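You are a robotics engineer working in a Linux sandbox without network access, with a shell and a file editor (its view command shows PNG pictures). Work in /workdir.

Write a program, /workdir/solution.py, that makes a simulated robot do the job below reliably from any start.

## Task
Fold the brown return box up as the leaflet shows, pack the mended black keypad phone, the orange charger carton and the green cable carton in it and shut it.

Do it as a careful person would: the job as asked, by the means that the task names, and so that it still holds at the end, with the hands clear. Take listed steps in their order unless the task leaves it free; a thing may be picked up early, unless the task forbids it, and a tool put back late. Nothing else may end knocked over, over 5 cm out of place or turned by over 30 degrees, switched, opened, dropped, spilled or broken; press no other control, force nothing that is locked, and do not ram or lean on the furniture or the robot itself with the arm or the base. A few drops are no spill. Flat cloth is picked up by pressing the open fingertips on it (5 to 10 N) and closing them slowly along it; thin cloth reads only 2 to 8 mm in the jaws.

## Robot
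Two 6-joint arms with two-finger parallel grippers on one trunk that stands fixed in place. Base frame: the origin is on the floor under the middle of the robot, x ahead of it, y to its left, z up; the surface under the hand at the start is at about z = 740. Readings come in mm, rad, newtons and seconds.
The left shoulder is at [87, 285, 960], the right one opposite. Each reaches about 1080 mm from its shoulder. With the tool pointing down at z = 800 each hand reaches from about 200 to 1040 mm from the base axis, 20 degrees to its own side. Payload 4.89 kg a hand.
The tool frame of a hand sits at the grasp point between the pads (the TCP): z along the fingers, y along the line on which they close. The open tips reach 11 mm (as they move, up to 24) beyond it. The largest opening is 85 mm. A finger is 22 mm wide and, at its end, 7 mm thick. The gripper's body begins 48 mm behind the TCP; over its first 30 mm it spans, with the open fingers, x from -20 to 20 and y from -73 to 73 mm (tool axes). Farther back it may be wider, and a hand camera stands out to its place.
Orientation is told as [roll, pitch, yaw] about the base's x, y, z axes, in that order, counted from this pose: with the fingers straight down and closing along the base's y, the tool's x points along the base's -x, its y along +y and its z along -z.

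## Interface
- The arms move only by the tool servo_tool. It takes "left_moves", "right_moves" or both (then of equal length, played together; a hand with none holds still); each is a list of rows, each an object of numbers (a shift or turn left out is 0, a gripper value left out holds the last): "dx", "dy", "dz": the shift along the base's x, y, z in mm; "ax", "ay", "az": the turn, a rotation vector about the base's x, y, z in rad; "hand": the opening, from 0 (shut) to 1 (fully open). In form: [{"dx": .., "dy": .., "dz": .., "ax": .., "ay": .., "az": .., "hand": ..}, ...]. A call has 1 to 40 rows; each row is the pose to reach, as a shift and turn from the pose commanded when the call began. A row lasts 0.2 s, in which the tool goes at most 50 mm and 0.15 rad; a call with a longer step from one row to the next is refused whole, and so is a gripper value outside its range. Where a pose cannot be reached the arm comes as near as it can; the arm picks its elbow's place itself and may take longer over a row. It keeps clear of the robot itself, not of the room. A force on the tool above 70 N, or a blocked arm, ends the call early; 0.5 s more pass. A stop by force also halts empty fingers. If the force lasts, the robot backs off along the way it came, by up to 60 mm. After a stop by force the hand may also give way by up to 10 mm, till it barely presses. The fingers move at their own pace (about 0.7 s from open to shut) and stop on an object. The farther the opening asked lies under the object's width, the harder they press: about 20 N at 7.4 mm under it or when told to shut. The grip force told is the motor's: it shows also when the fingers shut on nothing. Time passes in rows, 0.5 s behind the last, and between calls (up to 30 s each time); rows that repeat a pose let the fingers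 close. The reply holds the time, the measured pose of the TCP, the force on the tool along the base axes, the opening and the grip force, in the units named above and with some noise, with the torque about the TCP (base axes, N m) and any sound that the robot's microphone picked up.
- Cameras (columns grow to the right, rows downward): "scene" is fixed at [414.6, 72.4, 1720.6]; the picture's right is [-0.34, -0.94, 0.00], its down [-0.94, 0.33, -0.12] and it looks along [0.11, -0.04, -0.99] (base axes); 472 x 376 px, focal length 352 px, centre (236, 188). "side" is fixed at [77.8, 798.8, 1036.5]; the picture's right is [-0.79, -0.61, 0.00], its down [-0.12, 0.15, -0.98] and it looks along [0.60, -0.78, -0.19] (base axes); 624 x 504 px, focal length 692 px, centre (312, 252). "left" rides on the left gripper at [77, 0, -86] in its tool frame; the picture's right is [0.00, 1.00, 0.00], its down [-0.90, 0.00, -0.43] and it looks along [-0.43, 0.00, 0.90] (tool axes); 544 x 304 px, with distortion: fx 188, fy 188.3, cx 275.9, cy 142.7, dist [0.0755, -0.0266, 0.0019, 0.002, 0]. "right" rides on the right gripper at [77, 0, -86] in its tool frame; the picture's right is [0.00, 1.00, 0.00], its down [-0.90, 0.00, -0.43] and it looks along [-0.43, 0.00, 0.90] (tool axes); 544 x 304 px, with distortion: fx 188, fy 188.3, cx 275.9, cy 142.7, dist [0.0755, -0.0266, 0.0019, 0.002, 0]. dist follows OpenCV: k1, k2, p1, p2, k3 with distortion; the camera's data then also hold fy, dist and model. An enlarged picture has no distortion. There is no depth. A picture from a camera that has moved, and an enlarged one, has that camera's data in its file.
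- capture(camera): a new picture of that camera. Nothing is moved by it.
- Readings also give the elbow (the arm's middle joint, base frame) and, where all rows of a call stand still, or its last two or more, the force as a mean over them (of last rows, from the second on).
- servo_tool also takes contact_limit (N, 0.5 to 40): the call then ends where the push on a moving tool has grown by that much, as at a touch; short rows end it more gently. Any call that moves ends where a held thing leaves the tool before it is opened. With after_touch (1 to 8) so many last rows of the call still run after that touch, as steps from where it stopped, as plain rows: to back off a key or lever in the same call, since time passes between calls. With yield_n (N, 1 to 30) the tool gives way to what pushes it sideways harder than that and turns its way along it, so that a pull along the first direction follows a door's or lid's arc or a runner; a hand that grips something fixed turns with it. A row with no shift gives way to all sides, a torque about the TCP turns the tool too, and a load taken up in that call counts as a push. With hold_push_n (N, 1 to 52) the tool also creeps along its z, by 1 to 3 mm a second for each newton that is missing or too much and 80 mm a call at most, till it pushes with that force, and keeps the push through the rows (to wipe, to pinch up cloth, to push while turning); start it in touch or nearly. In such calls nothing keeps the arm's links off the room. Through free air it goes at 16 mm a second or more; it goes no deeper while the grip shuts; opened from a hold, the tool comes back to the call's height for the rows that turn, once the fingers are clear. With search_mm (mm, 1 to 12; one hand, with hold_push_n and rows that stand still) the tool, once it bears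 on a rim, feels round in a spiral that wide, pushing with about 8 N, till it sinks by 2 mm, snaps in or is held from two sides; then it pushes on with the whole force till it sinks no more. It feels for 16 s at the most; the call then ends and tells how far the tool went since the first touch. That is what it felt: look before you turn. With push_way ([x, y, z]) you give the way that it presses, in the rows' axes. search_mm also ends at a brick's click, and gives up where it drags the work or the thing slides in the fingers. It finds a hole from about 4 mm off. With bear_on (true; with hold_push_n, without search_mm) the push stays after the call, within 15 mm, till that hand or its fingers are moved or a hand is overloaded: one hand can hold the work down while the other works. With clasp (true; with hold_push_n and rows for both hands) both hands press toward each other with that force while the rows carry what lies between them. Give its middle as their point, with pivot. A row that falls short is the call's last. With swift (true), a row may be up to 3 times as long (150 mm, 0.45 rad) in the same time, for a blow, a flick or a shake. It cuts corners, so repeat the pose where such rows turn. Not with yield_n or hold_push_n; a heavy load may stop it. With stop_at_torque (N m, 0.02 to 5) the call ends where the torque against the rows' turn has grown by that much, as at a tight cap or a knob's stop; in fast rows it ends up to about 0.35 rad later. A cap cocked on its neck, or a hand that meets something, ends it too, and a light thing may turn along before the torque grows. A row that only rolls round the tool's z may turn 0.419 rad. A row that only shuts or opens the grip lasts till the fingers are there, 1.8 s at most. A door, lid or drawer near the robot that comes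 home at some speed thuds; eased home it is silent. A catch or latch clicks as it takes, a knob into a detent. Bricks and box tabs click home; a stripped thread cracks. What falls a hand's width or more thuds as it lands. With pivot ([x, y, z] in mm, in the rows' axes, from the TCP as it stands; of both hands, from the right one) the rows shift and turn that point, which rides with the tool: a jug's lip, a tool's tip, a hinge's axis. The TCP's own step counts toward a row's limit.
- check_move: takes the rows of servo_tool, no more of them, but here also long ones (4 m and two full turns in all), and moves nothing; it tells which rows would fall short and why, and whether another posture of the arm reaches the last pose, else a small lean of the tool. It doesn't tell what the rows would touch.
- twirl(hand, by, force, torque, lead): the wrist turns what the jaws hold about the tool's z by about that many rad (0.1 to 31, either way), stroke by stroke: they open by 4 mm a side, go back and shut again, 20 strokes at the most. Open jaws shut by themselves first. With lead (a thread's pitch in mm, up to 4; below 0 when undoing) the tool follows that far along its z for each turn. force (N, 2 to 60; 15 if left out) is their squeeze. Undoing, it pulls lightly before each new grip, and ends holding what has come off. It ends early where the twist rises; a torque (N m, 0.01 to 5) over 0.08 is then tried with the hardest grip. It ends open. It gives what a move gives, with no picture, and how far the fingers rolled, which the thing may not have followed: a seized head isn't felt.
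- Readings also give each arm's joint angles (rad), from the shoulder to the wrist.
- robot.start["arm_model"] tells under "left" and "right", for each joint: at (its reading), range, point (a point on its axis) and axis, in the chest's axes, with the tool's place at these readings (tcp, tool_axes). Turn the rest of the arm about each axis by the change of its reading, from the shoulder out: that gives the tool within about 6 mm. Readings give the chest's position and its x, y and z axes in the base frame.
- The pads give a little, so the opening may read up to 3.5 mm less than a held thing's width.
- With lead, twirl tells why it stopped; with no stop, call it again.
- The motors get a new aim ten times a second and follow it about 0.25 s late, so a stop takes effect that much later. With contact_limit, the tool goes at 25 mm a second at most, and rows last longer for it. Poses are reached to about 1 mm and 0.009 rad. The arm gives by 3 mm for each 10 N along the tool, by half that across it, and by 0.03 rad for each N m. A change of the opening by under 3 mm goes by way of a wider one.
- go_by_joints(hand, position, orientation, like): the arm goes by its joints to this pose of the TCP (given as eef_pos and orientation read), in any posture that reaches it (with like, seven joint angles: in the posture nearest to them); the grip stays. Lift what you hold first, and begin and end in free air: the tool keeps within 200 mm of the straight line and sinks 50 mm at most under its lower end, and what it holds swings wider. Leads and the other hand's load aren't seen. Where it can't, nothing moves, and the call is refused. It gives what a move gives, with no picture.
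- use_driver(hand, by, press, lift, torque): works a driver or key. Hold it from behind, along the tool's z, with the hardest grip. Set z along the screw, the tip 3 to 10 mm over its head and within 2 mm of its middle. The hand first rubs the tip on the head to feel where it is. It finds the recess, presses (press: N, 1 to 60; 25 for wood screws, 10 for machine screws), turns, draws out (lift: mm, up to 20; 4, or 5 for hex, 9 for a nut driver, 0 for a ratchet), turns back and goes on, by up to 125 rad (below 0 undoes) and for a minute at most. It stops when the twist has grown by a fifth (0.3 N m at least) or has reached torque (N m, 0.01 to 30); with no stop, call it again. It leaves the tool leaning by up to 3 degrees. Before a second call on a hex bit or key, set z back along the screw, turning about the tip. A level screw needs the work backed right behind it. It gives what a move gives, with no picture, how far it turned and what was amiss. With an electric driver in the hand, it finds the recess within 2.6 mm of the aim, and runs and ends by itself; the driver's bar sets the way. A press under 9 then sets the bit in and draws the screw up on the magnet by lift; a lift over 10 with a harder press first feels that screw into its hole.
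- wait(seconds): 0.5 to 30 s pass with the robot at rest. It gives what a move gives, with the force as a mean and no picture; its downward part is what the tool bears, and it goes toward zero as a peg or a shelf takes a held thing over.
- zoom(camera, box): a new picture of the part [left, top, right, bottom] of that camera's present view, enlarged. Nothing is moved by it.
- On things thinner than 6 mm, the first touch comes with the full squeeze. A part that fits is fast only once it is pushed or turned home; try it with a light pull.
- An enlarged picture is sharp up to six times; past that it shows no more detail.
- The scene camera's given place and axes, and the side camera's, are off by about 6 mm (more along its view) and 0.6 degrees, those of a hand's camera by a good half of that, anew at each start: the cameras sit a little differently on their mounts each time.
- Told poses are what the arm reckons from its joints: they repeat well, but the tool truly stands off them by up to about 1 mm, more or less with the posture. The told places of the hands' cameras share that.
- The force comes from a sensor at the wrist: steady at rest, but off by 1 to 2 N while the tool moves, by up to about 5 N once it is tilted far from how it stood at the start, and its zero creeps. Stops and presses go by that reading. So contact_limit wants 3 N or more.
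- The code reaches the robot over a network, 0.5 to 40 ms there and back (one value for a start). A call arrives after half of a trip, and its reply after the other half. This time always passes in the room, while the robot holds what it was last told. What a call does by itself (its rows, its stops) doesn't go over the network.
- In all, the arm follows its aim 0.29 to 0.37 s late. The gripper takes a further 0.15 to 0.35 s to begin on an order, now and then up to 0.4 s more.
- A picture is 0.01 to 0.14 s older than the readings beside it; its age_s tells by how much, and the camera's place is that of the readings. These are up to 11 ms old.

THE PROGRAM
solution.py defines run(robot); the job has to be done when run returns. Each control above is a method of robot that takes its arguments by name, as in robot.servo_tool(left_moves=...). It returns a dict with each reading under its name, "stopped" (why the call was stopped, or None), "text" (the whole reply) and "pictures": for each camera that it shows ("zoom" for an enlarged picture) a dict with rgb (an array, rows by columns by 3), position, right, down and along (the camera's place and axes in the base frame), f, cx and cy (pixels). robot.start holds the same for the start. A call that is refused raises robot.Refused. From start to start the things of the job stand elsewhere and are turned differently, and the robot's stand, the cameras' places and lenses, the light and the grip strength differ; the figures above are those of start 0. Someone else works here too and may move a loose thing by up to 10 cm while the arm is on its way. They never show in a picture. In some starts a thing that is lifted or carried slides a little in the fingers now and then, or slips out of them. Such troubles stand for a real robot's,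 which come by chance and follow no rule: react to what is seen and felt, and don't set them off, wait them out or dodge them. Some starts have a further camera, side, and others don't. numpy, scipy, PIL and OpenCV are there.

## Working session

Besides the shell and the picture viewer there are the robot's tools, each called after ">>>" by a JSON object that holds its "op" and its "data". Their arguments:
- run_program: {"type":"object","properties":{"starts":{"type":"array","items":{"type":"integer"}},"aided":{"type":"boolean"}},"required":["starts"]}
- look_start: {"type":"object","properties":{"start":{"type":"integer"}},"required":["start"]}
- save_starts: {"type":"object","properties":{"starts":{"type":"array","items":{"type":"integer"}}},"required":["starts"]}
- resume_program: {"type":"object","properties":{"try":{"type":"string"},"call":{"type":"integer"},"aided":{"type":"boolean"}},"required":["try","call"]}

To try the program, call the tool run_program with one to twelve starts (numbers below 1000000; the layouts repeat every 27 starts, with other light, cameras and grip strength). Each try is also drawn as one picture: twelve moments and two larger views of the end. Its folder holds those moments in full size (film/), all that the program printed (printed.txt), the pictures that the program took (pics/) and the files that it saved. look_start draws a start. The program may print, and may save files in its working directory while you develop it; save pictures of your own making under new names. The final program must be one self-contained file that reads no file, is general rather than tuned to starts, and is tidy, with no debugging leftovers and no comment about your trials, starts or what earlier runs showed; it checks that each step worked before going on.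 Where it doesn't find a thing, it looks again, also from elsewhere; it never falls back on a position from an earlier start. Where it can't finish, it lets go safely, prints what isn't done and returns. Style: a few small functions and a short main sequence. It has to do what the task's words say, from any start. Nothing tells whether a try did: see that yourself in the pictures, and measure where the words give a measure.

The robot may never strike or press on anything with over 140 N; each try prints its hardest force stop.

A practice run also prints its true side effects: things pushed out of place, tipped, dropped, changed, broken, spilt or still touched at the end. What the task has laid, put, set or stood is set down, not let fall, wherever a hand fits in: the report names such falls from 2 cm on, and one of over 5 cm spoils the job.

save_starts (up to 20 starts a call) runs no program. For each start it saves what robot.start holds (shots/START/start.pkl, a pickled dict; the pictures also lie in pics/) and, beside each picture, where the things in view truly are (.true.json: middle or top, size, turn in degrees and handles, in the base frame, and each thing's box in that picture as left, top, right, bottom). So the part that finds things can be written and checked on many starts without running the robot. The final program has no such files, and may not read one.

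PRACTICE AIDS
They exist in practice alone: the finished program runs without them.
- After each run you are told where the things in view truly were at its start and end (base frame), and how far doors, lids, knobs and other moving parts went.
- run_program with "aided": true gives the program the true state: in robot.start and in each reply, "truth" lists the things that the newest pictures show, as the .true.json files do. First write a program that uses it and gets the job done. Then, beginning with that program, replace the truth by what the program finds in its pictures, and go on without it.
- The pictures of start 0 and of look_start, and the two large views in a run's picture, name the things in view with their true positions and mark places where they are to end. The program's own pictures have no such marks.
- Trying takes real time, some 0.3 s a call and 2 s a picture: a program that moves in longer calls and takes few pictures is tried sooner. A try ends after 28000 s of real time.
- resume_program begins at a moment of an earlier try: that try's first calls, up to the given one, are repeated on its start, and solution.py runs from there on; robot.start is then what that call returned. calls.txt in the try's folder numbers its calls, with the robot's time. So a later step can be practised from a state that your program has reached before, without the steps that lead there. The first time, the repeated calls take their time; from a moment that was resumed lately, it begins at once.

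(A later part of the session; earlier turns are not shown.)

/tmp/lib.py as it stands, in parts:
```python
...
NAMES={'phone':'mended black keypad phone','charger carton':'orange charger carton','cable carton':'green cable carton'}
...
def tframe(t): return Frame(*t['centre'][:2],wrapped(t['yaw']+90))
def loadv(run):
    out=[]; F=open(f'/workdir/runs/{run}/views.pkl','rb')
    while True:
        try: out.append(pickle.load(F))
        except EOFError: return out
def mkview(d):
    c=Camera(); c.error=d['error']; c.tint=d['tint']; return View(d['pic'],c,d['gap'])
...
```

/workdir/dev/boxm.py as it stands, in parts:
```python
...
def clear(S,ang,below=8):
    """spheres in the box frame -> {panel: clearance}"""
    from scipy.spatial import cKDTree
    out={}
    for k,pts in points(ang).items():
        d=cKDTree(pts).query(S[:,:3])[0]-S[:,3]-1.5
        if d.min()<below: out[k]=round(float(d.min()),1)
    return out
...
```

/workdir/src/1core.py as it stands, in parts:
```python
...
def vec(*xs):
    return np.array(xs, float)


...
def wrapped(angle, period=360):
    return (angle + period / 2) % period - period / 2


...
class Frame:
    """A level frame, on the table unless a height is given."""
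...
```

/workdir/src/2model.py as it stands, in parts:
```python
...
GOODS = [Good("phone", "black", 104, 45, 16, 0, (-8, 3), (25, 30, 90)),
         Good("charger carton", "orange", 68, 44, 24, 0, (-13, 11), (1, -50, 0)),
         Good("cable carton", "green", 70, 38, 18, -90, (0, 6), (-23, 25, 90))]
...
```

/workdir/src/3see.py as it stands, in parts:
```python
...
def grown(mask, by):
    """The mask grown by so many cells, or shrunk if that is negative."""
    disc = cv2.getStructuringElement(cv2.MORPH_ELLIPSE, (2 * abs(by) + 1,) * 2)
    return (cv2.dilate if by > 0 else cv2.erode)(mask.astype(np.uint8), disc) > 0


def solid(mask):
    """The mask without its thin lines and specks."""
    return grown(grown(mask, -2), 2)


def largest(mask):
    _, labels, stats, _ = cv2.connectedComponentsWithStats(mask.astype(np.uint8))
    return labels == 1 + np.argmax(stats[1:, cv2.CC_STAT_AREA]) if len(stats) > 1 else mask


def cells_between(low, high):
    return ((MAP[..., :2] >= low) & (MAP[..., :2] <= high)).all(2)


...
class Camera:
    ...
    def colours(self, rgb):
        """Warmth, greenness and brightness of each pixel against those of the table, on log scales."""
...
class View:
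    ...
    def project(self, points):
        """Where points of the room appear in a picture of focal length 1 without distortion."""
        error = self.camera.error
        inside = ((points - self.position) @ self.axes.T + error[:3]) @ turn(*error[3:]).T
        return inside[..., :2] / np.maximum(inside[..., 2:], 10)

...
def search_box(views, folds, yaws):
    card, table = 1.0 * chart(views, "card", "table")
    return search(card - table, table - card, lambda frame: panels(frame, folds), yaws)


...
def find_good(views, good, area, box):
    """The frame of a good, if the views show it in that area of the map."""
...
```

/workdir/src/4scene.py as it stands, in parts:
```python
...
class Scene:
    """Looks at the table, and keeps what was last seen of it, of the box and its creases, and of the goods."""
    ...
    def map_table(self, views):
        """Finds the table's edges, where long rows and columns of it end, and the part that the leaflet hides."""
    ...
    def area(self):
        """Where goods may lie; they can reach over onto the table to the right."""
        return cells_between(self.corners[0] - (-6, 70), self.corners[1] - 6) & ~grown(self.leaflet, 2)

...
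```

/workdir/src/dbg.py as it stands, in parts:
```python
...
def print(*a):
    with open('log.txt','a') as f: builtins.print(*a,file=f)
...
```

```bash
cd /workdir && cat src/6fold.py src/7main.py src/dbg.py; cat mkdev.sh mkfinal.sh; ls runs | tr '\n' ' ' | cut -c1-6000
```

```text
# ---------------------------------------------------------------- folding

class Flap:
    """A flap whose crease lies on the table, and the hand that pushes it with the narrow side of its shut fingers."""

    def __init__(self, scene, hand, crease, out, width):
        self.arms, self.box, self.hand = scene.arms, scene.box, hand
        self.crease, self.out, self.width = vec(*crease), vec(*out), width

    def at(self, away, z, lean=0.0):
        return self.box.pose((*(self.crease + away * self.out), z), -90 * self.out[1], lean * self.out, touch=-11 * self.out)

    def arc(self, angle, radius, z=0.0, lean=0.0):
        return self.at(*polar(radius, angle) + (0, z), lean)

    def go(self, *poses, **options):
        self.arms.go(self.hand, *poses, **options)

    def hold(self, spot, yaw, lean, depth=6):
        """The other hand presses the card to the table at this spot, and this one comes down beside the flap."""
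        holder, at = OTHER[self.hand], lambda z: self.box.pose((*spot, z), yaw, lean)
        self.arms.move(**{holder: [at(90)], self.hand: [self.at(self.width + 10, 90)]})
        self.arms.go(holder, at(45), at(12), speed=120)
        self.arms.go(holder, *map(at, (9, 7, 5, 3, 0, -depth)), speed=25)
        log(self.arms, self.box, 'hold', holder)
        require(self.arms.force(holder)[2] > 8, "the card isn't held down")
        self.go(self.at(self.width + 10, 6))

    def catch(self, push):
        """Sets the fingertips on the table and presses them on the edge. Returns how far out and how high they are."""
        rest = self.arms.force(self.hand)
        self.go(self.at(self.width + 8, -3), speed=6)
        low = max(self.arms.above_aim(self.hand) - 3.3, -1.5)  # they may be beyond the table's edge
        self.go(self.at(self.width + 8, low))
        reach = self.width - push / 2.5
        for _ in range(4):
            self.go(self.at(reach, low), speed=25)
            felt = (self.arms.force(self.hand) - rest) @ self.box.axes[:, :2] @ self.out
            log(self.arms, self.box, f'edge low={low:.1f} reach={reach-self.width:.1f} push={felt:.1f}', self.hand)
            reach += (felt - push) / 2.5
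            if felt > 0.7 * push:
                return reach, low
        raise Missed("the flap's edge wasn't felt")

    def lift(self, push, lean=20):
        """Lifts the flat flap by friction on its edge, far enough for it to stay off the table."""
        reach, low = self.catch(push)
        self.go(*[self.arc(angle, reach, low, lean * np.clip((angle - 20) / 30, 0, 1)) for angle in range(0, 56, 5)], speed=40)
        log(self.arms, self.box, 'lifted', self.hand)
        self.go(self.arc(45, self.width + 2, 0, lean / 2), self.arc(30, self.width + 8),
                self.at(self.width + 10, 12), self.at(self.width + 10, 6), speed=100)

    def fold(self, most, seconds=0):
        """Gets under the lifted flap and folds it far past the upright, since it springs back."""
        over = lambda angle: self.arc(angle, self.width - 9, 2.5)
        self.go(*[self.arc(angle, self.width - 1.5, -9) for angle in (25, 35, 45, 60, 75, 90)],
                *map(over, range(105, most - 14, 10)), speed=60)
        for angle in (most - 10, most):
            if self.arms.force(self.hand)[2] < 22:
                self.go(over(angle), speed=40)
            log(self.arms, self.box, f'over {angle}', self.hand)
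        if seconds:
            self.arms.wait(seconds)
        self.go(*map(over, range(most - 15, 100, -15)), self.arc(80, self.width - 4), self.arc(55, self.width + 6),
                self.at(self.width, 90), speed=120)


def fold_side(scene, hand):
    s = SIDE[hand]
    side = Flap(scene, hand, (0, s * FLOOR_Y), (0, s), WALL)
    side.hold((0, -42 * s), 90 * s, (0, -20 * s))
    if scene.folds.get(hand + " side", 0) < 15:
        side.lift(10)
    side.fold(165, 3)


def fold_ears(scene, hand):
    """Sweeps the fingers round the creases of a side's ears, low down, and then sets that side upright again."""
    arms, box, s = scene.arms, scene.box, SIDE[hand]
    Flap(scene, hand, (0, s * FLOOR_Y), (0, s), WALL).hold((0, -42 * s), 90 * s, (0, -20 * s))

    def at(end, angle, z=9.0, clear=0.0):
        c, n = polar(1, angle)
        off, lean = 1.5 + 11 * abs(n) + 7 * abs(c) + clear, np.interp(angle, [60, 150], [1, 0])
        return box.pose((end * (EAR_X + 30 * c + off * n), s * (99 - 30 * n + off * c), z), 0, ((7 + end) * lean, 20 * s * lean))
    for end in (1, -1):
        arms.go(hand, at(end, 0, 90, 48))
        arms.go(hand, at(end, 0, 9, 48), at(end, 0, 9, 20), *[at(end, angle) for angle in np.linspace(0, 165, 10)], speed=110)
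        log(arms, box, 'ear swept', hand)
        arms.go(hand, *[at(end, angle) for angle in (140, 115, 90, 70, 70)], at(end, 70, 40), at(end, 70, 90), speed=200)
    beside = lambda y, z: box.pose((0, s * y, z), 0, (0, 12 * s), touch=(0, -7 * s))
    arms.go(hand, beside(125, 90))
    arms.go(hand, beside(125, 30), beside(110, 30), beside(FLOOR_Y + 1, 30), beside(FLOOR_Y + 1, 30), speed=110)
    log(arms, box, 'nudged', hand)
    arms.go(hand, beside(115, 30), beside(120, 90))


def at_front(box, *points, edge=1, lean=0):
    """Poses of the right hand that bring its fingertips' far (1) or near (-1) edge to these points (x, z)."""
    return [box.pose((x, -42, z), 0, (lean, -15), touch=(11 * edge, 0)) for x, z in points]


def fold_front(scene):
    front = Flap(scene, "right", (-FLOOR_X, -24), (-1, 0), FRONT)
    front.hold((15, -5), -90, (20, 15), 9)
    if scene.folds.get("front wall", 0) < 35:
        roll_front(front, flat=scene.folds.get("inner wall", 0) < 15)
    else:
        raise_rolled_front(scene.arms, scene.box)
    push_tabs(scene.arms, scene.box)


def roll_front(front, flat):
    """Raises the front wall, rolls its top and the inner wall over the ears and gets behind the inner wall's edge."""
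    along = partial(at_front, front.box)
    if flat:
        reach, low = front.catch(6)
        curl = [(0.5, 5), (1.5, 10), (3, 16), (7, 25), (15, 36), (28, 45)]
        front.go(*[front.at(reach - inward, low + z) for inward, z in curl], speed=50)
        front.go(front.at(85, 38), front.at(106, 25), front.at(108, 15), *along((-170, 5)), speed=100)
    front.go(*along((-156, 5), (-149, 14), (-141, 28), (-129, 43), (-116, 55), (-100, 64), (-84, 72), (-69, 75),
                    (-54, 75), (-41, 72), (-30, 65)), speed=60)
    log(front.arms, front.box, 'front up', 'right', 'left')
    front.go(*along((-25, 56), (-22, 49), (-14, 47), (-6, 45), (-2, 38), (-2, 28), (-4, 20)), speed=40)
    log(front.arms, front.box, 'front down', 'right', 'left')
    front.go(*along((-6, 15), (-7, 5), (-16, 5)), speed=40)


def raise_rolled_front(arms, box):
    """Sets up a wall that has sprung open. The right hand bears on its top till the left stands behind the inner wall."""
    holder = lambda x, y, z: box.pose((x, y, z), -90, (20, 15))
    arms.go("right", *at_front(box, (-110, 25), (-85, 40), (-67, 46), (-65, 50), (-59, 53), (-55, 53), (-53, 45)), speed=40)
    log(arms, box, 'set up', 'right', 'left')
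    arms.go("left", holder(15, -5, 12), holder(0, 15, 11), holder(-21, 15, 10), speed=60)
    arms.go("left", *[holder(-21, 15, z) for z in (9, 7, 5, 3, 0, -9)], speed=25)
    log(arms, box, 'near', 'right', 'left')
    arms.go("right", *at_front(box, (-53, 65), (4, 65), (4, 8), (4, 8), (-24, 8)), speed=60)
    log(arms, box, 'behind', 'right', 'left')


def push_tabs(arms, box):
    """Pushes the inner wall's foot till its tabs stand over their slots, and presses it down."""
    foot, top = partial(at_front, box, edge=-1, lean=4), partial(at_front, box, edge=0)
    for x in range(-48, -80, -3):
        arms.go("right", *foot((x, np.interp(x, (-57, -48), (8, 5.5)))), speed=25)
        log(arms, box, f'in {x}', 'right')
        wall = x + (arms.pose("right")[0] - arms.aim["right"][0]) @ box.axes[:, 0]  # the box gives way a little
        if wall < -57 and arms.force("right") @ box.axes[:, 0] > 22:
            break
    arms.go("right", *foot((x + 5, 6), (wall + 12, 6)), speed=15)
    log(arms, box, f'eased face {wall:.1f}', 'right', 'left')
    arms.go("right", *foot((wall + 20, 8), (wall + 25, 70)), *top((wall - 2, 70)), speed=100)
    arms.go("right", *top((wall - 2, 52), (wall - 2, 39)), speed=30)
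    log(arms, box, 'top', 'right', 'left')


def square_tray(scene):
    """Takes the tray by its front wall and sets it straight, with room behind it for the lid."""
    arms, box, goal = scene.arms, scene.box, scene.work_place(130, 38)
    at = lambda frame, z, gap: frame.pose((-58, 0, z), 90, (0, -10), gap)
    arms.move(left=[box.pose((20, 200, 170), -90, gap=OPEN)], right=[at(box, 90, 30)])
    arms.go("right", at(box, 55, 30))
    require(not arms.go("right", at(box, 20, 30), touch=8), "the fingers don't fit over the front wall")
    arms.go("right", at(box, 20, 0))
    log(arms, box, 'pinched', 'right')
    arms.go("right", at(box, 21, 0), at(goal, 21, 0), at(goal, 20, 0), speed=100)
    arms.go("right", at(goal, 20, 30))
    scene.box = goal


def hold_lid(flap, depth=7):
    s = SIDE[OTHER[flap.hand]]
    flap.hold((175, 25 * s), -90 * s, (-10, 20 * s), depth)


def lift_lid_flap(scene):
    """Bends the lid's flap off the table, so that a finger can get under the lid."""
    flap = Flap(scene, "left", (FLAP_X, 25), (1, 0), LIP)
    hold_lid(flap, 12)
    flap.lift(16, 10)


def raise_back(scene):
    """Folds the back wall up, then lays the lid back on the table, where its wings can be folded."""
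    back = Flap(scene, "left", (FLOOR_X, 40), (1, 0), WALL + LID + LIP)
    back.hold((-15, -25), 0, (-12, -20))
    up = [(3.8, 192), (10, 191), (20, 191), (30, 191), (45, 192), (60, 193), (75, 194), (90, 194), (100, 194)]
    back.go(*[back.arc(angle, radius, -9) for angle, radius in up], speed=100)
    log(scene.arms, scene.box, 'back up', 'right', 'left')
    back.go(*[back.arc(angle, radius, -9) for angle, radius in ((90, 194), (80, 194), (65, 196), (52, 203), (45, 220), (50, 240))], speed=200)
    log(scene.arms, scene.box, 'back released', 'right', 'left')

    def inside(angle, radius):
        x, z = polar(radius, angle)
        return scene.box.pose((FLOOR_X + x, 30, z), -90, (-10, 20))
    back.go(back.arc(65, 240), inside(80, 220), inside(80, 150), inside(72, 113.5))
    back.go(*[inside(angle, 113.5) for angle in (60, 45, 30, 15, 6, 0, 0)], speed=100)
    log(scene.arms, scene.box, 'laid back', 'right', 'left')


def fold_wing(scene, hand):
    s = SIDE[hand]
    wing = Flap(scene, hand, (178, s * WING_Y), (0, s), LIP)
    hold_lid(wing)
    if scene.folds.get(hand + " wing", 0) < 15:
        wing.lift(10)
    wing.fold(163, 3)


def fold_lid_flap(scene):
    flap = Flap(scene, "left", (FLAP_X, 40), (1, 0), LIP)
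    hold_lid(flap)
    flap.fold(120)


# ---------------------------------------------------------------- shutting

def on_lid(wall, lid, along, flap=0.0, down=0.0):
    """A point (x, z) on the outside of the lid, or so far down its flap, at these angles of the creases."""
    last = wall + lid + (flap if down else 0)
    return vec(FLOOR_X, 1.5) + polar(WALL, wall) + polar(along, wall + lid) + polar(down, wall + lid + flap) + polar(1.5, last - 90)


def shut_lid(scene):
    """The left hand brings the lid over. Then one of its fingers backs the box and the other presses the lid down,
    while the right hand tucks the flap in."""
    arms, box = scene.arms, scene.box
    behind = lambda p, lean=0: box.pose((p[0], 10, p[1]), 0, (lean, 15), touch=(-11, 0))
    before = lambda p: box.pose((p[0], -55, p[1]), 0, (-5, -15), touch=(11, 0))
    astride = lambda lean, x=62.5, z=42: box.pose((x, -40, z), -90, (lean, 3), OPEN, touch=(OPEN / 2, 0))
    rim = lambda x, z: box.pose((x, -70, z), 0, (-10, -25))
    under = lambda wall, lid, lean: behind(on_lid(wall, lid, LID) - polar(13, 90 - lean), lean)
    flap = lambda lid, angle: before(on_lid(90, lid, LID, angle, 22))
    arms.move(right=[rim(-58, 100), rim(-58, 60)], left=[behind((100, 195)), behind((245, 195), 5)])
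    arms.move(right=[rim(-58, 45)], left=[behind((248, 60), 12), behind((240, 12), 18)], speed=150)
    arms.go("left", behind((215, 16), 18), under(10, 8, 18), under(25, 11, 12), under(40, 13, 5), under(55, 15, 0),
            *[behind(on_lid(wall, lid, 98)) for wall, lid in ((70, 17), (80, 19), (90, 21), (90, 33), (90, 45))], speed=120)
    log(arms, box, 'lid45', 'right', 'left')
    arms.go("right", rim(-58, 56), rim(-100, 65), before((-90, 100)))
    arms.go("left", *[behind(on_lid(90, lid, 98)) for lid in (52, 59, 66)], speed=60)
    log(arms, box, 'lid66', 'right', 'left')
    arms.go("right", flap(58, 45), flap(66, 62), speed=80)
    arms.go("left", behind((-25, 115)), behind((50, 120), 10), astride(31, 80, 85), speed=150)
    arms.go("left", astride(31, 78, 44), astride(31), speed=80)
    log(arms, box, 'backed', 'right', 'left')
    arms.go("right", *[flap(66, angle) for angle in (75, 90, 100, 113)], speed=40)
    log(arms, box, 'flap bent', 'right', 'left')
    arms.move(right=[flap(71, 111), flap(77, 106)], left=[astride(18)], speed=30)
    log(arms, box, 'flap in', 'right', 'left')
    arms.move(right=[before((-72, 54))], left=[astride(12)], speed=30)
    log(arms, box, 'out', 'right', 'left')
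    arms.move(right=[before((-90, 110))], left=[astride(12, 70, 32)], speed=80)
    log(arms, box, 'pressed', 'right', 'left')


# ---------------------------------------------------------------- the job

Step = namedtuple("Step", "name action creases x check", defaults=({}, 0, lambda scene: True))
STEPS = [  # creases: the angles that the step leaves; x: where the box is looked at after it
    Step("fold the right side", partial(fold_side, hand="right"), {"right side": 90, "right back ear": -35, "right front ear": -35}),
    Step("fold the left side", partial(fold_side, hand="left"), {"left side": 90, "left back ear": -35, "left front ear": -35}),
    Step("fold the left ears", partial(fold_ears, hand="left"), {"left side": 90, "left back ear": 90, "left front ear": 90}),
    Step("fold the right ears", partial(fold_ears, hand="right"), {"right side": 90, "right back ear": 90, "right front ear": 90}),
    Step("fold the front wall", fold_front, {"front wall": 90, "wall top": 90, "inner wall": 90}, check=lambda scene: scene.arms.clicks),
    Step("set the tray straight", square_tray, {}, 100),
    Step("lift the lid's flap", lift_lid_flap, {"flap": 25}, 150),
    Step("fold the back wall", raise_back, {"back wall": 11, "flap": 25}, 150),
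    Step("fold the left wing", partial(fold_wing, hand="left"), {"left wing": 90}, 150),
    Step("fold the right wing", partial(fold_wing, hand="right"), {"right wing": 90}, 150),
    Step("fold the lid's flap", fold_lid_flap, {"flap": 60}, 120),
    *[Step("pack the " + good.name, partial(pack, good=good), check=partial(in_box, good=good)) for good in GOODS],
    Step("shut the lid", shut_lid, {"back wall": 90, "lid": 90}, check=lambda scene: scene.folds["back wall"] + scene.folds["lid"] > 172),
]


def do(scene, step):
    """Does a step, and does it again if it went wrong or a look shows that it didn't work."""
    for _ in range(3):
        try:
            step.action(scene)
            smooth = True
        except Missed as why:
            print("trouble:", why)
            smooth = False
        scene.arms.let_go()
        scene.look(step.creases, step.x)
        folded = all(scene.folds[name] > max(angle - 20, angle / 2) for name, angle in step.creases.items() if angle > 0)
        if smooth and folded and step.check(scene):
            return
    raise Failed("I couldn't " + step.name)


def run(robot):
    scene, to_do = Scene(robot), list(STEPS)
    try:
        scene.survey()
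        lay_out(scene)
        while to_do:
            do(scene, to_do[0])
            to_do.pop(0)
        print("the box is folded, packed and shut")
    except (Failed, Missed, robot.Refused) as why:
        print(f"{why}; not done:", ", ".join(step.name for step in to_do))
        with suppress(Missed, robot.Refused):
            scene.arms.let_go()
import time, builtins
from PIL import Image
np.set_printoptions(precision=1, suppress=True, linewidth=200)
def print(*a):
    with open('log.txt','a') as f: builtins.print(*a,file=f)
SHORT={'left side':'LS','right side':'RS','left front ear':'LFE','right front ear':'RFE','left back ear':'LBE','right back ear':'RBE','front wall':'FW','wall top':'WT','inner wall':'IW','back wall':'BW','lid':'LID','lid flap':'FL','left lid wing':'LW','right lid wing':'RW'}
class Spy:
    """wraps the robot: keeps the truth, logs stops and sounds"""
    def __init__(s,robot):
        s._r=robot; s.start=robot.start; s.Refused=robot.Refused; s.truth={}; s.fresh=[]; s.cams={}; s.n=0; s.calls=0; s.t0=time.time(); s.note(robot.start)
    def note(s,r):
        s.fresh=[]
        for t in r.get('truth') or []:
            n=t['name'].replace('brown return box ',''); s.truth[n]=t; s.fresh.append(n)
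        for c,p in (r.get('pictures') or {}).items():
            if c!='zoom': s.cams[c]=p
        if r.get('stopped') and 'as much as was asked' not in r['stopped']: print('   STOP',r['stopped'][:200])
        for l in r.get('text','').split('\n'):
            if any(w in l for w in ('sound','click','thud','heard','crack','out of reach')): print('   SOUND',l[:200])
        if 'left_eef_pos' in r: s.last=r
        return r
    def __getattr__(s,name):
        f=getattr(s._r,name)
        def g(*a,**k):
            s.calls+=1
            return s.note(f(*a,**k))
        return g
def log(arms,box,tag,*hands):
    s=arms.robot
    if type(s._r).__name__=='Mock': s._r.tag='after '+tag; return
    b=s.truth.get('brown return box'); out=f"#{s.calls} t{arms.state['t']:.0f} {tag}:"
    for h in hands: out+=f" {h[0]} e={(arms.pose(h)[0]-arms.aim[h][0])@box.axes} F={arms.force(h)@box.axes} g={arms.pose(h)[2]:.1f}/{arms.state[h+'_grip_force']:.0f}N"
    if b and 'brown return box' in s.fresh: out+=f" | {box.local(b['centre'])[:2]} {(b['yaw']+90-box.yaw+180)%360-180:.0f} {b['tilt']}"
    out+=' '+' '.join(f"{v}={s.truth[k]['now']:.0f}" for k,v in SHORT.items() if k in s.fresh and abs(s.truth[k]['now'])>=1)
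    print(out)
def shot(arms,cam,name,at=None,size=330):
    s=arms.robot
    if type(s._r).__name__=='Mock': return
    if at is None or cam in SIDE or cam not in s.cams: p=s.capture(camera=cam)['pictures'][cam]
    if at is not None:
        c=s.cams[cam]; d=np.array(at)-c['position']; z=d@c['along']
        x=c['cx']+c['f']*(d@c['right'])/z; y=c['cy']+c['f']*(d@c['down'])/z; w=c['f']*size/z/2
        H,W=c['rgb'].shape[:2]; hh=w*H/W
        p=s.zoom(camera=cam,box=[int(max(0,x-w)),int(max(0,y-hh)),int(min(W,x+w)),int(min(H,y+hh))])['pictures']['zoom']
    if name: s.n+=1; Image.fromarray(p['rgb']).save(f'v{s.n:02d}_{name}.png')
def true_box(robot):
    T=robot.truth; b=T['brown return box']; c=vec(*b['centre'][:2]); a=b['yaw']+90
    return Frame(c[0],c[1],wrapped(a))

NAMES={'phone':'mended black keypad phone','charger carton':'orange charger carton','cable carton':'green cable carton'}
TRUE={'flap':'lid flap','left wing':'left lid wing','right wing':'right lid wing'}
SPY=[None]
def log_fit(box,folds,creases,share):
    s=SPY[0]; b=s.truth.get('brown return box'); out=f"   fit {share:.2f} {box.origin[:2]} {box.yaw:.1f}"
    if b: out+=f" err {-box.local(b['centre'])[:2]} {wrapped(box.yaw-b['yaw']-90):.1f} tilt {b['tilt']}"
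    print(out,' '.join(f"{SHORT[TRUE.get(c,c)]}={folds[c]:.0f}"+(f"({s.truth[TRUE.get(c,c)]['now']:.0f})" if b else '') for c in sorted(creases)))
def log_good(good,rough,found,own,thing,share):
    t=SPY[0].truth.get(NAMES[good.name]); out=f"   {good.name} {found.origin[:2]} {found.yaw:.0f} own {own:.2f} thing {thing:.2f} share {share:.2f}"
    if t: out+=f" err {found.origin[:2]-t['centre'][:2]} {wrapped(found.yaw-t['yaw']-90,180):.0f}"
    print(out)
def log_seen(good,share): print(f'   in box {good.name} {share:.2f}')
import pickle
_pictures,_do,_run=Scene.pictures,do,run
def pictures(self,*hands):
    views=_pictures(self,*hands); s=SPY[0]
    with open('views.pkl','ab') as f:
        for h in hands: pickle.dump(dict(call=s.calls,hand=h,pic=s.cams[h],gap=self.arms.pose(h)[2],error=self.cameras[h].error,tint=self.cameras[h].tint,truth=s.truth,box=self.box and (*self.box.origin[:2],self.box.yaw),folds=self.folds),f)
    return views
Scene.pictures=pictures
def fr(f): return f and (*f.origin[:2],f.yaw,f.origin[2])
def do(scene,step):
    s=SPY[0]; i=STEPS.index(step); print(f"== {i} {step.name}  call {s.calls} t {scene.arms.state['t']:.0f} real {time.time()-s.t0:.0f}")
    pickle.dump(dict(call=s.calls,box=fr(scene.box),folds=scene.folds,goods={g.name:fr(f) for g,f in scene.goods.items()},corners=scene.corners,leaflet=scene.leaflet,cams={h:(c.tint,c.error) for h,c in scene.cameras.items()},aim=scene.arms.aim),open(f'state{i}.pkl','wb'))
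    if i>LAST: raise Failed('dev stop')
    _do(scene,step)
LAST=99; RESUME=None; PRE=lambda scene: None
def run(robot):
    SPY[0]=robot=Spy(robot)
    if RESUME:
        path,first=RESUME; d=pickle.load(open(f'/workdir/runs/{path}/state{first}.pkl','rb'))
        if 'left_eef_pos' not in robot.start: robot.start=robot.wait(seconds=0.5)
        scene=Scene(robot); scene.box=Frame(*d['box']); scene.folds=d['folds']; scene.corners=d['corners']; scene.leaflet=d['leaflet']; scene.arms.aim=d['aim']
        scene.goods={g:Frame(*d['goods'][g.name]) for g in GOODS}
        for h,c in scene.cameras.items(): c.tint,c.error=d['cams'][h]
        try:
            PRE(scene)
            for step in STEPS[first:]: do(scene,step)
            print('done')
        except (Failed,Missed) as why: print('not done:',why)
    else: _run(robot)
    print('end: calls',robot.calls,'t',robot.last['t'],'real',round(time.time()-robot.t0))
#!/bin/bash
# usage: mkdev.sh ["python statement to append"]
cd /workdir; cat src/[0-9]*.py src/dbg.py > solution.py; echo "$1" >> solution.py; python3 -m py_compile solution.py
#!/bin/bash
# builds the final solution.py: the sources without the dev log lines
cd /workdir; cat src/[0-9]*.py | grep -vE '^\s*log(_fit|_good|_seen)?\(' > solution.py; python3 -m py_compile solution.py && wc solution.py; grep -n 'log\|shot(' solution.py
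003_start0 004_start0 005_start24 006_start24 007_start24 008_start24 009_start24 010_start24 011_start24 012_start24 013_start24 014_start24 015_start24 016_start24 017_start24 018_start24 019_start24 020_start24 021_start24 022_start24 023_start24 024_start24 025_start24 026_start24 027_start24 028_start24 029_start24 030_start24 031_start24 032_start24 033_start24 034_start0 034_start14 034_start18 034_start7 034_start8 035_start24 036_start24 037_start1 037_start10 037_start12 037_start14 037_start17 037_start19 037_start2 037_start3 037_start5 037_start6 037_start8 037_start9 038_start19 038_start24 039_start19 040_start19 041_start0 042_start0 043_start19 043_start3 044_start3 045_start3 046_start3 047_start3 048_start3 049_start3 050_start3 051_start19 051_start24 051_start8 051_start9 052_start19 053_start8 054_start10 054_start14 054_start15 054_start19 054_start20 054_start23 055_start0 055_start1 055_start11 055_start12 055_start13 055_start15 055_start17 055_start2 055_start4 055_start5 055_start6 055_start7 056_start2 057_start2 058_start2 059_start2 060_start2 061_start2 062_start2 063_start2 064_start11 064_start13 064_start16 064_start18 064_start21 064_start22 064_start25 064_start26 064_start3 064_start6 064_start8 064_start9 065_start11 066_start100 066_start106 066_start28 066_start30 066_start38 066_start40 066_start44 066_start51 066_start56 066_start62 066_start72 066_start87 067_start44 067_start62 068_start44 068_start62 069_start11 069_start44 069_start62 069_start8 070_start11 070_start44 070_start62 070_start8 071_start11 071_start44 071_start62 071_start8 072_start10 072_start17 072_start44 072_start8 
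```

```bash
cd /workdir && python3 /tmp/o1.py 072_start17 055_start17 055_start4 064_start6 072_start10 055_start0; cat /tmp/f4.py; ls runs/*/views.pkl | wc -l
```

```text
072_start17 left tint [-0.25, 0.09000000357627869, 5.150000095367432] orange w/g/l [0.97, 0.03, 0.03] [247.7 180.8 114. ] card [0.74, 0.07, 0.06]
072_start17 right tint [-0.2199999988079071, 0.05999999865889549, 5.170000076293945] orange w/g/l [1.07, 0.04, -0.16] [226.7 152.7  90.9] card [0.72, 0.08, -0.0]
072_start17 left tint [-0.23000000417232513, 0.09000000357627869, 5.239999771118164] orange w/g/l [0.79, 0.09, 0.04] [248.  202.8 135.9] card [0.75, 0.07, 0.01]
072_start17 right tint [-0.20000000298023224, 0.05000000074505806, 5.190000057220459] orange w/g/l [0.98, 0.08, -0.03] [249.6 176.6 107.9] card [0.71, 0.08, -0.03]
055_start17 left tint [-0.25, 0.09000000357627869, 5.150000095367432] orange w/g/l [0.98, 0.04, 0.03] [247.9 180.5 112.7] card [0.74, 0.07, 0.06]
055_start17 right tint [-0.2199999988079071, 0.05999999865889549, 5.170000076293945] orange w/g/l [1.09, 0.05, -0.16] [227.7 153.1  90.3] card [0.72, 0.08, -0.0]
055_start17 left tint [-0.23000000417232513, 0.09000000357627869, 5.239999771118164] orange w/g/l [0.89, 0.12, -0.0] [250.1 198.3 124.3] card [0.75, 0.07, 0.01]
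055_start17 right tint [-0.20000000298023224, 0.05000000074505806, 5.190000057220459] orange w/g/l [0.98, 0.09, -0.02] [250.  178.4 108.1] card [0.71, 0.08, -0.03]
055_start4 left tint [-0.25, 0.09000000357627869, 5.03000020980835] orange w/g/l [1.35, 0.0, -0.7] [129.7  76.   38.3] card [0.73, 0.08, 0.0]
055_start4 right tint [-0.029999999329447746, 0.029999999329447746, 4.989999771118164] orange w/g/l [1.01, 0.0, -0.02] [232.9 141.2  80.7] card [0.72, 0.09, -0.01]
055_start4 left tint [-0.25, 0.07999999821186066, 5.150000095367432] orange w/g/l [1.19, 0.04, -0.45] [177.5 115.4  62.3] card [0.73, 0.08, -0.01]
055_start4 right tint [-0.019999999552965164, 0.029999999329447746, 4.909999847412109] orange w/g/l [1.02, 0.0, 0.06] [231.  137.9  77.9] card [0.72, 0.09, -0.03]
064_start6 left tint [-0.20000000298023224, 0.03999999910593033, 4.949999809265137] orange w/g/l [1.51, 0.07, -0.29] [197.8 104.8  47.6] card [0.75, 0.08, 0.07]
064_start6 right tint [-0.15000000596046448, 0.0, 5.139999866485596] orange w/g/l [1.1, 0.1, -0.23] [217.9 140.4  78.6] card [0.72, 0.08, 0.02]
064_start6 left tint [-0.20000000298023224, 0.03999999910593033, 5.059999942779541] orange w/g/l [1.39, 0.06, -0.21] [226.6 125.9  60.3] card [0.75, 0.07, 0.05]
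064_start6 right tint [-0.1599999964237213, 0.009999999776482582, 5.179999828338623] orange w/g/l [1.01, 0.13, -0.1] [237.8 161.   92.2] card [0.73, 0.08, 0.04]
072_start10 left tint [-0.3700000047683716, 0.07999999821186066, 4.96999979019165] orange w/g/l [1.47, 0.05, -0.45] [154.7  93.1  47.4] card [0.75, 0.07, 0.04]
072_start10 right tint [-0.36000001430511475, 0.07999999821186066, 4.760000228881836] orange w/g/l [1.1, -0.03, 0.05] [173.3 118.6  76.1] card [0.74, 0.08, -0.01]
072_start10 left tint [-0.36000001430511475, 0.07000000029802322, 5.070000171661377] orange w/g/l [1.36, 0.02, -0.32] [188.3 117.8  65.3] card [0.75, 0.07, -0.01]
072_start10 right tint [-0.3499999940395355, 0.07999999821186066, 4.829999923706055] orange w/g/l [1.19, -0.02, -0.02] [180.6 118.   71.1] card [0.74, 0.08, -0.03]
055_start0 left tint [-0.46000000834465027, 0.10000000149011612, 4.889999866485596] orange w/g/l [1.08, -0.04, -0.2] [156.7 116.1  81.1] card [0.75, 0.07, 0.04]
055_start0 right tint [-0.4000000059604645, 0.019999999552965164, 4.940000057220459] orange w/g/l [1.35, 0.0, -0.29] [171.1 105.7  62.9] card [0.76, 0.06, 0.03]
055_start0 left tint [-0.4699999988079071, 0.09000000357627869, 4.840000152587891] orange w/g/l [1.38, 0.04, -0.19] [160.3 104.8  57.3] card [0.77, 0.07, 0.02]
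055_start0 right tint [-0.3799999952316284, 0.009999999776482582, 4.940000057220459] orange w/g/l [1.32, 0.01, -0.2] [181.5 112.5  67.2] card [0.74, 0.07, 0.03]
exec(open('/tmp/lib.py').read())
run=sys.argv[1]; V=loadv(run); ims=[]
print([d['call'] for d in V if d['hand']=='left'])
for i,d in enumerate(V[:-1]):
    if d['hand']=='left' and d['call'] in map(int,sys.argv[2:]):
        ds=V[i:i+2]; views=[mkview(x) for x in ds]; box=tframe(d['truth']['brown return box']); folds=truefolds(d['truth']); row=[]
        for v,x in zip(views,ds):
            im=draw(v,x,panels(box,folds),col=(255,255,0)); P=v.border('card','table'); g=v.outside(panels(box,folds),P)
            px=cv2.projectPoints(np.c_[P,np.ones(len(P))],np.zeros(3),np.zeros(3),v.lens,v.distortion)[0][:,0]
            for p,e in zip(px,g):
                if abs(e)<10: im[int(round(p[1])),int(round(p[0]))]=(0,255,0) if abs(e)<2.5 else (255,0,255)
            row.append(im)
        print(d['call'],Borders(views,'card','table',panels(box,folds),60).share(panels(box,folds)),{k:round(a) for k,a in folds.items() if k in('back wall','lid','flap')},{k:round(a) for k,a in d['folds'].items() if k in('back wall','lid','flap','left wing','right wing')})
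        ims.append(np.hstack(row))
cv2.imwrite('/workdir/pics/m.png',cv2.resize(np.vstack(ims)[...,::-1],None,fx=1.3,fy=1.3))
91
```

View /workdir/pics/m.png

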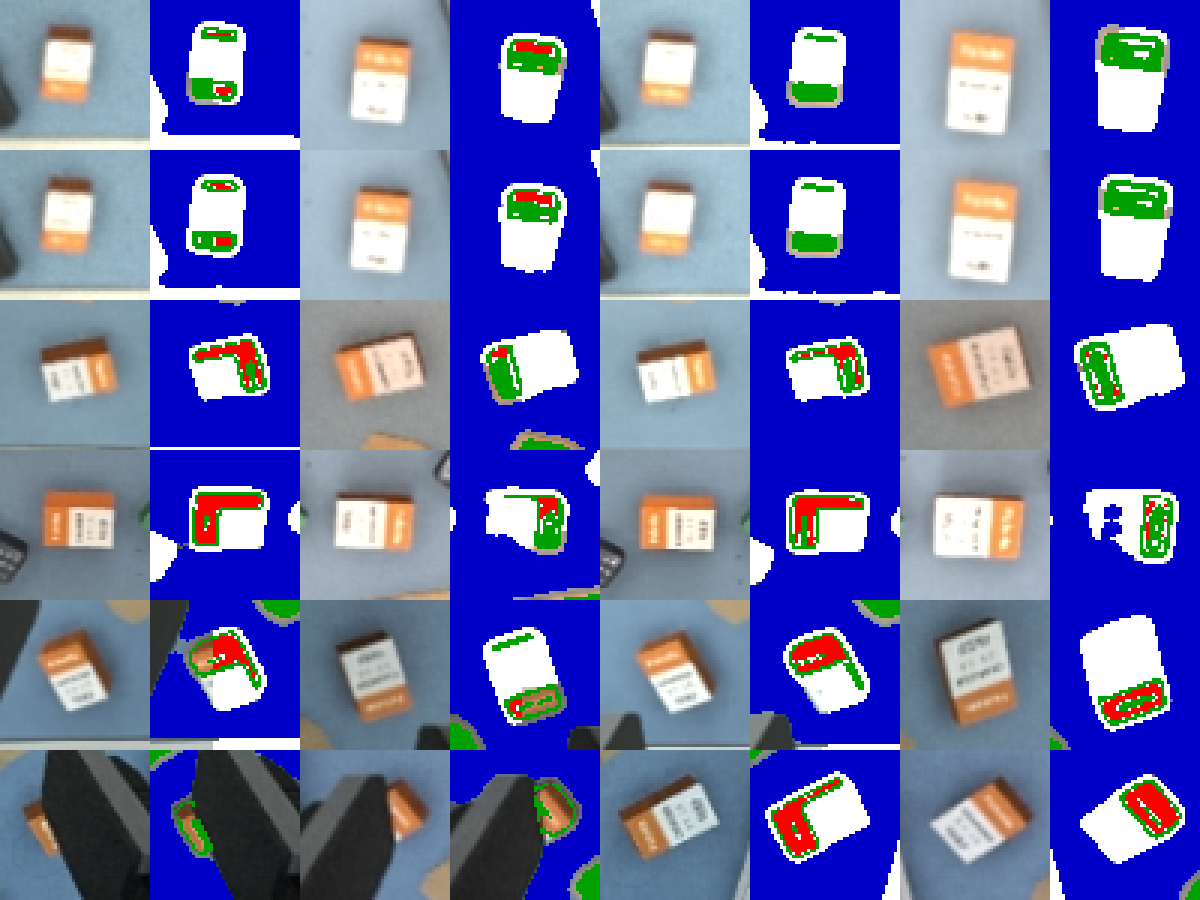

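```bash
cd /workdir && grep -H "in box charger" runs/0[56]*/log.txt | sed 's/runs\///; s/\/log.txt://' | awk '{print $1,$NF}' | tr '\n' ';'; echo
cat > /tmp/o2.py <<'E'
exec(open('/tmp/lib.py').read())
import os
runs=sorted(os.path.basename(os.path.dirname(p)) for p in glob.glob('/workdir/runs/0[56]*/views.pkl') if os.path.basename(os.path.dirname(p))[:3] in('054','055','064'))
bins=[-1.1,-0.8,-0.6,-0.45,-0.3,-0.15,0,0.5]
for run in runs:
    V=loadv(run); W=[];L=[]
    for d in V[:26:3]+V[26::7]:
        if 'brown return box' not in d['truth']: continue
        v=mkview(d); warm,green,light=v.camera.colours(d['pic']['rgb'])
        m=grown(largest(solid((warm>0.55)&(warm<1.3)&(abs(green)<0.25)&(light>-1.1))),-3)
        if m.sum()>3000 and 'back wall' not in d['folds'] or d['folds'].get('flap',0)<40: W.append(warm[m]);L.append(light[m])
    W=np.concatenate(W);L=np.concatenate(L)
    print(run,' '.join(f"{np.percentile(W[(L>a)&(L<=b)],97):.2f}" if ((L>a)&(L<=b)).sum()>200 else '  - ' for a,b in zip(bins,bins[1:])))
E
python3 /tmp/o2.py
```

```text
051_start24 0.45;051_start8 0.42;051_start9 0.61;054_start10 0.59;054_start14 0.59;054_start19 0.45;054_start20 0.60;054_start23 0.62;055_start0 0.38;055_start1 0.42;055_start11 0.70;055_start12 0.48;055_start15 0.47;055_start17 0.40;055_start4 0.41;055_start5 0.39;055_start7 0.40;064_start13 0.61;064_start16 0.72;064_start18 0.46;064_start21 0.43;064_start22 0.63;064_start25 0.39;064_start26 0.50;064_start3 0.42;064_start6 0.72;064_start8 0.41;064_start9 0.61;
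054_start10 1.02 1.00 0.90 0.84 0.83 0.80 0.81
054_start14 1.03 1.02 0.92 0.88 0.81 0.80 0.79
054_start15 0.96 0.96 0.96 0.88 0.81 0.79 0.78
054_start19 1.13 1.09 0.95 0.88 0.84 0.84 0.82
054_start20 1.04 1.01 0.97 0.84 0.83 0.81 0.81
054_start23 1.01 0.95 0.93 0.90 0.81 0.82 0.81
055_start0 1.05 1.02 0.88 0.84 0.82 0.82 0.82
055_start1 1.06 1.04 0.91 0.87 0.86 0.83 0.82
055_start11 1.01 0.96 0.94 0.90 0.84 0.82 0.80
055_start12 1.09 1.06 1.03 0.85 0.81 0.83 0.82
055_start13 1.01 0.98 0.91 0.86 0.84 0.83 0.82
055_start15 1.01 0.98 0.92 0.83 0.79 0.78 0.78
055_start17 1.07 1.04 0.93 0.86 0.84 0.81 0.79
055_start2 0.94 0.95 0.90 0.81 0.82 0.84 0.82
055_start4 1.08 1.04 0.94 0.86 0.80 0.79 0.78
055_start5 1.12 1.09 0.92 0.85 0.84 0.83 0.81
055_start6 1.01 1.01 0.99 0.88 0.86 0.85 0.79
055_start7 1.07 1.03 0.90 0.85 0.82 0.81 0.80
064_start11 0.95 0.95 0.86 0.84 0.83 0.82 0.80
064_start13 1.05 1.01 0.97 0.87 0.84 0.83 0.82
064_start16 1.07 1.04 1.02 0.90 0.87 0.85 0.82
064_start18 1.09 1.04 0.98 0.88 0.84 0.83 0.82
064_start21 1.06 1.04 0.94 0.86 0.82 0.82 0.81
064_start22 1.04 1.02 1.00 0.90 0.87 0.79 0.77
064_start25 1.06 1.05 0.91 0.84 0.81 0.80 0.79
064_start26 1.07 1.04 0.90 0.87 0.83 0.83 0.83
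064_start3 1.02 1.00 0.87 0.82 0.79 0.77 0.76
064_start6 1.05 1.04 1.03 1.01 0.86 0.82 0.79
064_start8 1.05 1.02 0.93 0.82 0.81 0.83 0.81
064_start9 1.05 1.03 0.98 0.86 0.85 0.82 0.82
```

```bash
cd /workdir && cat > /tmp/o3.py <<'E'
exec(open('/tmp/lib.py').read())
import os
from multiprocessing import Pool
OUT=[]
def log_good(good,rough,found,own,thing,share): OUT.append((good,found,own,thing,share))
def log_fit(*a): pass
def one(run):
    V=loadv(run)
    if len(V)<11: return ''
    errs={d['hand']:d['error'] for d in V[10:14]}
    if len(errs)<2: errs={'left':V[10]['error']*0,'right':V[10]['error']*0,**errs}
    wide=[mkview(dict(d,error=errs[d['hand']])) for d in V[:4]]
    sc=Scene.__new__(Scene); sc.box=Frame(*V[10]['box']); 
    T=V[3]['truth']
    if 'brown return box' in T: sc.box=tframe(T['brown return box'])
    else:
        sc.box=search_box(wide,{},range(-180,180,4))
    sc.map_table(wide); s=run+' W:'
    for g in GOODS:
        OUT.clear(); r=find_good(wide,g,sc.area(),sc.box); _,f,own,th,sh=OUT[0]; t=T.get(NAMES[g.name])
        e=f"{np.linalg.norm(f.origin[:2]-t['centre'][:2]):.0f}" if t else '?'
        s+=f" {g.colour[0]}{'' if r else ' MISS'} {own:.2f}/{th:.2f}/{sh:.2f} e{e}"
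    # hover views: single right pictures
    s+=' H:'
    for i,d in enumerate(V):
        if i>9 and d['hand']=='right' and not (V[i-1]['hand']=='left' and V[i-1]['call']==d['call']):
            v=mkview(d); box=Frame(*d['box']); p=vec(*d['pic']['position']); tcp=p+0
            best=None
            for g in GOODS:
                t=d['truth'].get(NAMES[g.name])
                if t and g.colour=='orange' and abs(v.project(vec(*t['centre'])[None])).max()<0.45:
                    c=vec(*t['centre'][:2]); OUT.clear(); r=find_good([v],g,sc.area()&cells_between(c-170,c+170),box); _,f,own,th,sh=OUT[0]
                    s+=f" {'' if r else 'MISS '}{own:.2f}/{th:.2f}/{sh:.2f} e{np.linalg.norm(f.origin[:2]-c):.1f}/{abs(wrapped(f.yaw-t['yaw']-90,180)):.0f}"
    return s
runs=sorted(os.path.basename(os.path.dirname(p)) for p in glob.glob('/workdir/runs/0*/views.pkl') if os.path.basename(os.path.dirname(p))[:3] in('054','055','064','067','072'))
with Pool(8) as P:
    for s in P.map(one,runs): print(s)
E
nproc; time OMP_NUM_THREADS=1 python3 /tmp/o3.py > /tmp/o3_old.txt; cat /tmp/o3_old.txt
```

```text
2
054_start10 W: b 0.45/0.71/0.67 e2 o 0.27/0.99/0.73 e1 g 0.30/0.88/0.73 e1 H: 0.23/0.87/0.59 e1.3/1
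054_start14 W: b 0.47/0.84/0.83 e3 o 0.25/0.94/0.71 e2 g 0.30/0.88/0.90 e1 H: 0.25/0.97/0.57 e2.3/1 0.24/0.98/0.64 e0.8/0
054_start15 W: b 0.40/0.68/0.88 e1 o 0.25/0.98/0.81 e1 g 0.28/0.81/0.93 e0 H:
054_start19 W: b 0.44/0.74/0.73 e1 o 0.34/0.96/0.72 e1 g 0.30/0.91/0.69 e1 H: 0.21/0.93/0.48 e3.1/2
054_start20 W: b 0.32/0.70/0.88 e1 o 0.30/0.96/0.68 e1 g 0.28/0.87/0.93 e1 H: MISS 0.00/0.72/0.62 e151.9/54 0.22/0.97/0.50 e2.0/0
054_start23 W: b 0.32/0.65/0.81 e2 o 0.24/0.95/0.61 e1 g 0.29/0.90/0.90 e2 H: MISS 0.00/0.88/0.75 e125.4/23 0.25/0.92/0.60 e0.4/1
055_start0 W: b 0.44/0.68/0.88 e2 o 0.33/0.98/0.71 e3 g 0.29/0.85/0.78 e2 H: 0.24/0.90/0.57 e2.2/1 0.25/0.90/0.61 e2.5/0
055_start1 W: b 0.38/0.79/0.74 e2 o 0.34/0.95/0.81 e2 g 0.28/0.87/0.84 e1 H: 0.24/0.90/0.61 e2.6/1
055_start11 W: b 0.38/0.72/0.91 e2 o 0.31/0.98/0.56 e4 g 0.29/0.89/0.68 e1 H: 0.27/0.96/0.58 e2.2/0 0.25/0.89/0.55 e2.4/2
055_start12 W: b 0.34/0.64/0.80 e1 o 0.27/0.96/0.71 e2 g 0.23/0.82/0.62 e1 H: 0.22/0.96/0.58 e1.5/1
055_start13 W: b 0.38/0.75/0.91 e2 o 0.33/0.98/0.74 e4 g 0.31/0.94/0.87 e1 H:
055_start15 W: b 0.43/0.68/0.86 e1 o 0.26/0.98/0.82 e1 g 0.27/0.80/0.93 e1 H: MISS 0.00/0.87/0.76 e134.9/17 0.25/1.00/0.63 e1.8/0
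055_start17 W: b 0.38/0.72/0.72 e0 o MISS 0.00/0.73/0.57 e93 g 0.26/0.82/0.94 e2 H: 0.20/0.86/0.57 e1.6/1
055_start2 W: b 0.35/0.68/0.75 e1 o 0.27/0.99/0.64 e2 g 0.29/0.91/0.76 e1 H:
055_start4 W: b 0.41/0.73/0.83 e1 o 0.07/0.73/0.75 e0 g 0.31/0.87/0.89 e3 H: 0.21/0.92/0.49 e1.9/1
055_start5 W: b 0.40/0.86/0.82 e1 o 0.31/0.99/0.59 e1 g 0.30/0.86/0.91 e2 H: 0.24/0.90/0.57 e1.7/1
055_start6 W: b 0.33/0.72/0.79 e1 o 0.18/0.53/0.60 e5 g 0.31/0.55/0.70 e3 H:
055_start7 W: b 0.34/0.67/0.77 e2 o 0.27/0.97/0.68 e2 g 0.27/0.84/0.78 e2 H: 0.24/0.94/0.47 e1.3/1 0.20/0.93/0.50 e1.1/0 0.27/0.96/0.64 e0.3/0 0.24/0.91/0.45 e1.6/0
064_start11 W: b 0.38/0.71/0.88 e1 o 0.32/0.98/0.56 e4 g 0.30/0.91/0.66 e2 H:
064_start13 W: b 0.36/0.71/0.92 e1 o 0.28/0.95/0.71 e4 g 0.32/0.94/0.88 e1 H: 0.20/0.91/0.42 e2.1/1
064_start16 W: b 0.37/0.70/0.76 e2 o 0.35/0.98/0.71 e3 g 0.32/0.93/0.91 e2 H: 0.23/0.97/0.58 e2.7/2 0.25/0.98/0.49 e3.1/2
064_start18 W: b 0.37/0.76/0.73 e2 o 0.29/0.98/0.59 e3 g 0.30/0.89/0.82 e3 H: MISS 0.00/0.96/0.76 e105.0/49 0.23/0.91/0.57 e4.1/1
064_start21 W: b 0.35/0.68/0.81 e2 o 0.28/0.95/0.51 e4 g 0.25/0.84/0.73 e2 H: 0.27/0.93/0.62 e2.9/0
064_start22 W: b 0.36/0.59/0.68 e0 o 0.28/0.95/0.78 e3 g 0.28/0.86/0.90 e3 H: 0.20/0.95/0.53 e0.2/1 0.27/0.96/0.60 e1.5/1
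064_start25 W: b 0.32/0.67/0.86 e1 o 0.26/0.96/0.70 e3 g 0.30/0.81/0.82 e1 H: MISS 0.01/0.21/0.77 e2.6/0 0.21/0.88/0.66 e3.0/1
064_start26 W: b 0.32/0.69/0.84 e1 o 0.32/0.96/0.72 e2 g 0.28/0.83/0.73 e0 H: 0.23/0.98/0.61 e1.2/1
064_start3 W: b 0.34/0.60/0.77 e2 o 0.20/0.91/0.72 e2 g 0.24/0.85/0.92 e1 H: 0.24/0.96/0.83 e1.7/1 0.24/0.94/0.80 e2.5/1 0.20/0.86/0.68 e1.9/0
064_start6 W: b 0.33/0.72/0.78 e1 o 0.19/0.58/0.61 e6 g 0.31/0.55/0.71 e2 H: MISS 0.00/0.90/0.72 e122.7/31 0.25/0.92/0.64 e2.0/2
064_start8 W: b 0.33/0.64/0.80 e1 o 0.21/0.99/0.57 e1 g 0.21/0.82/0.71 e1 H: 0.23/0.95/0.54 e3.4/1
064_start9 W: b 0.48/0.81/0.66 e2 o 0.32/1.00/0.62 e2 g 0.23/0.85/0.93 e1 H: 0.12/0.69/0.76 e1.5/1 0.26/0.98/0.43 e4.3/0
067_start44 W: b 0.41/0.74/0.72 e1 o 0.18/0.86/0.67 e2 g 0.26/0.77/0.93 e1 H:
067_start62 W: b 0.38/0.72/0.89 e0 o 0.24/0.99/0.62 e1 g 0.23/0.85/0.71 e1 H: MISS 0.00/0.88/0.81 e165.1/25
072_start10 W: b 0.43/0.70/0.67 e2 o 0.26/0.97/0.75 e1 g 0.26/0.75/0.68 e2 H: 0.23/0.88/0.61 e1.2/0
072_start17 W: b 0.39/0.72/0.75 e1 o MISS 0.00/0.59/0.57 e14 g 0.26/0.81/0.93 e1 H:
072_start44 W: b 0.41/0.68/0.72 e1 o 0.25/0.97/0.66 e2 g 0.27/0.80/0.91 e1 H:
072_start8 W: b 0.32/0.61/0.82 e1 o 0.18/0.96/0.56 e2 g 0.23/0.83/0.71 e1 H:
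real	0m51.331s
user	1m19.286s
sys	0m19.893s
```

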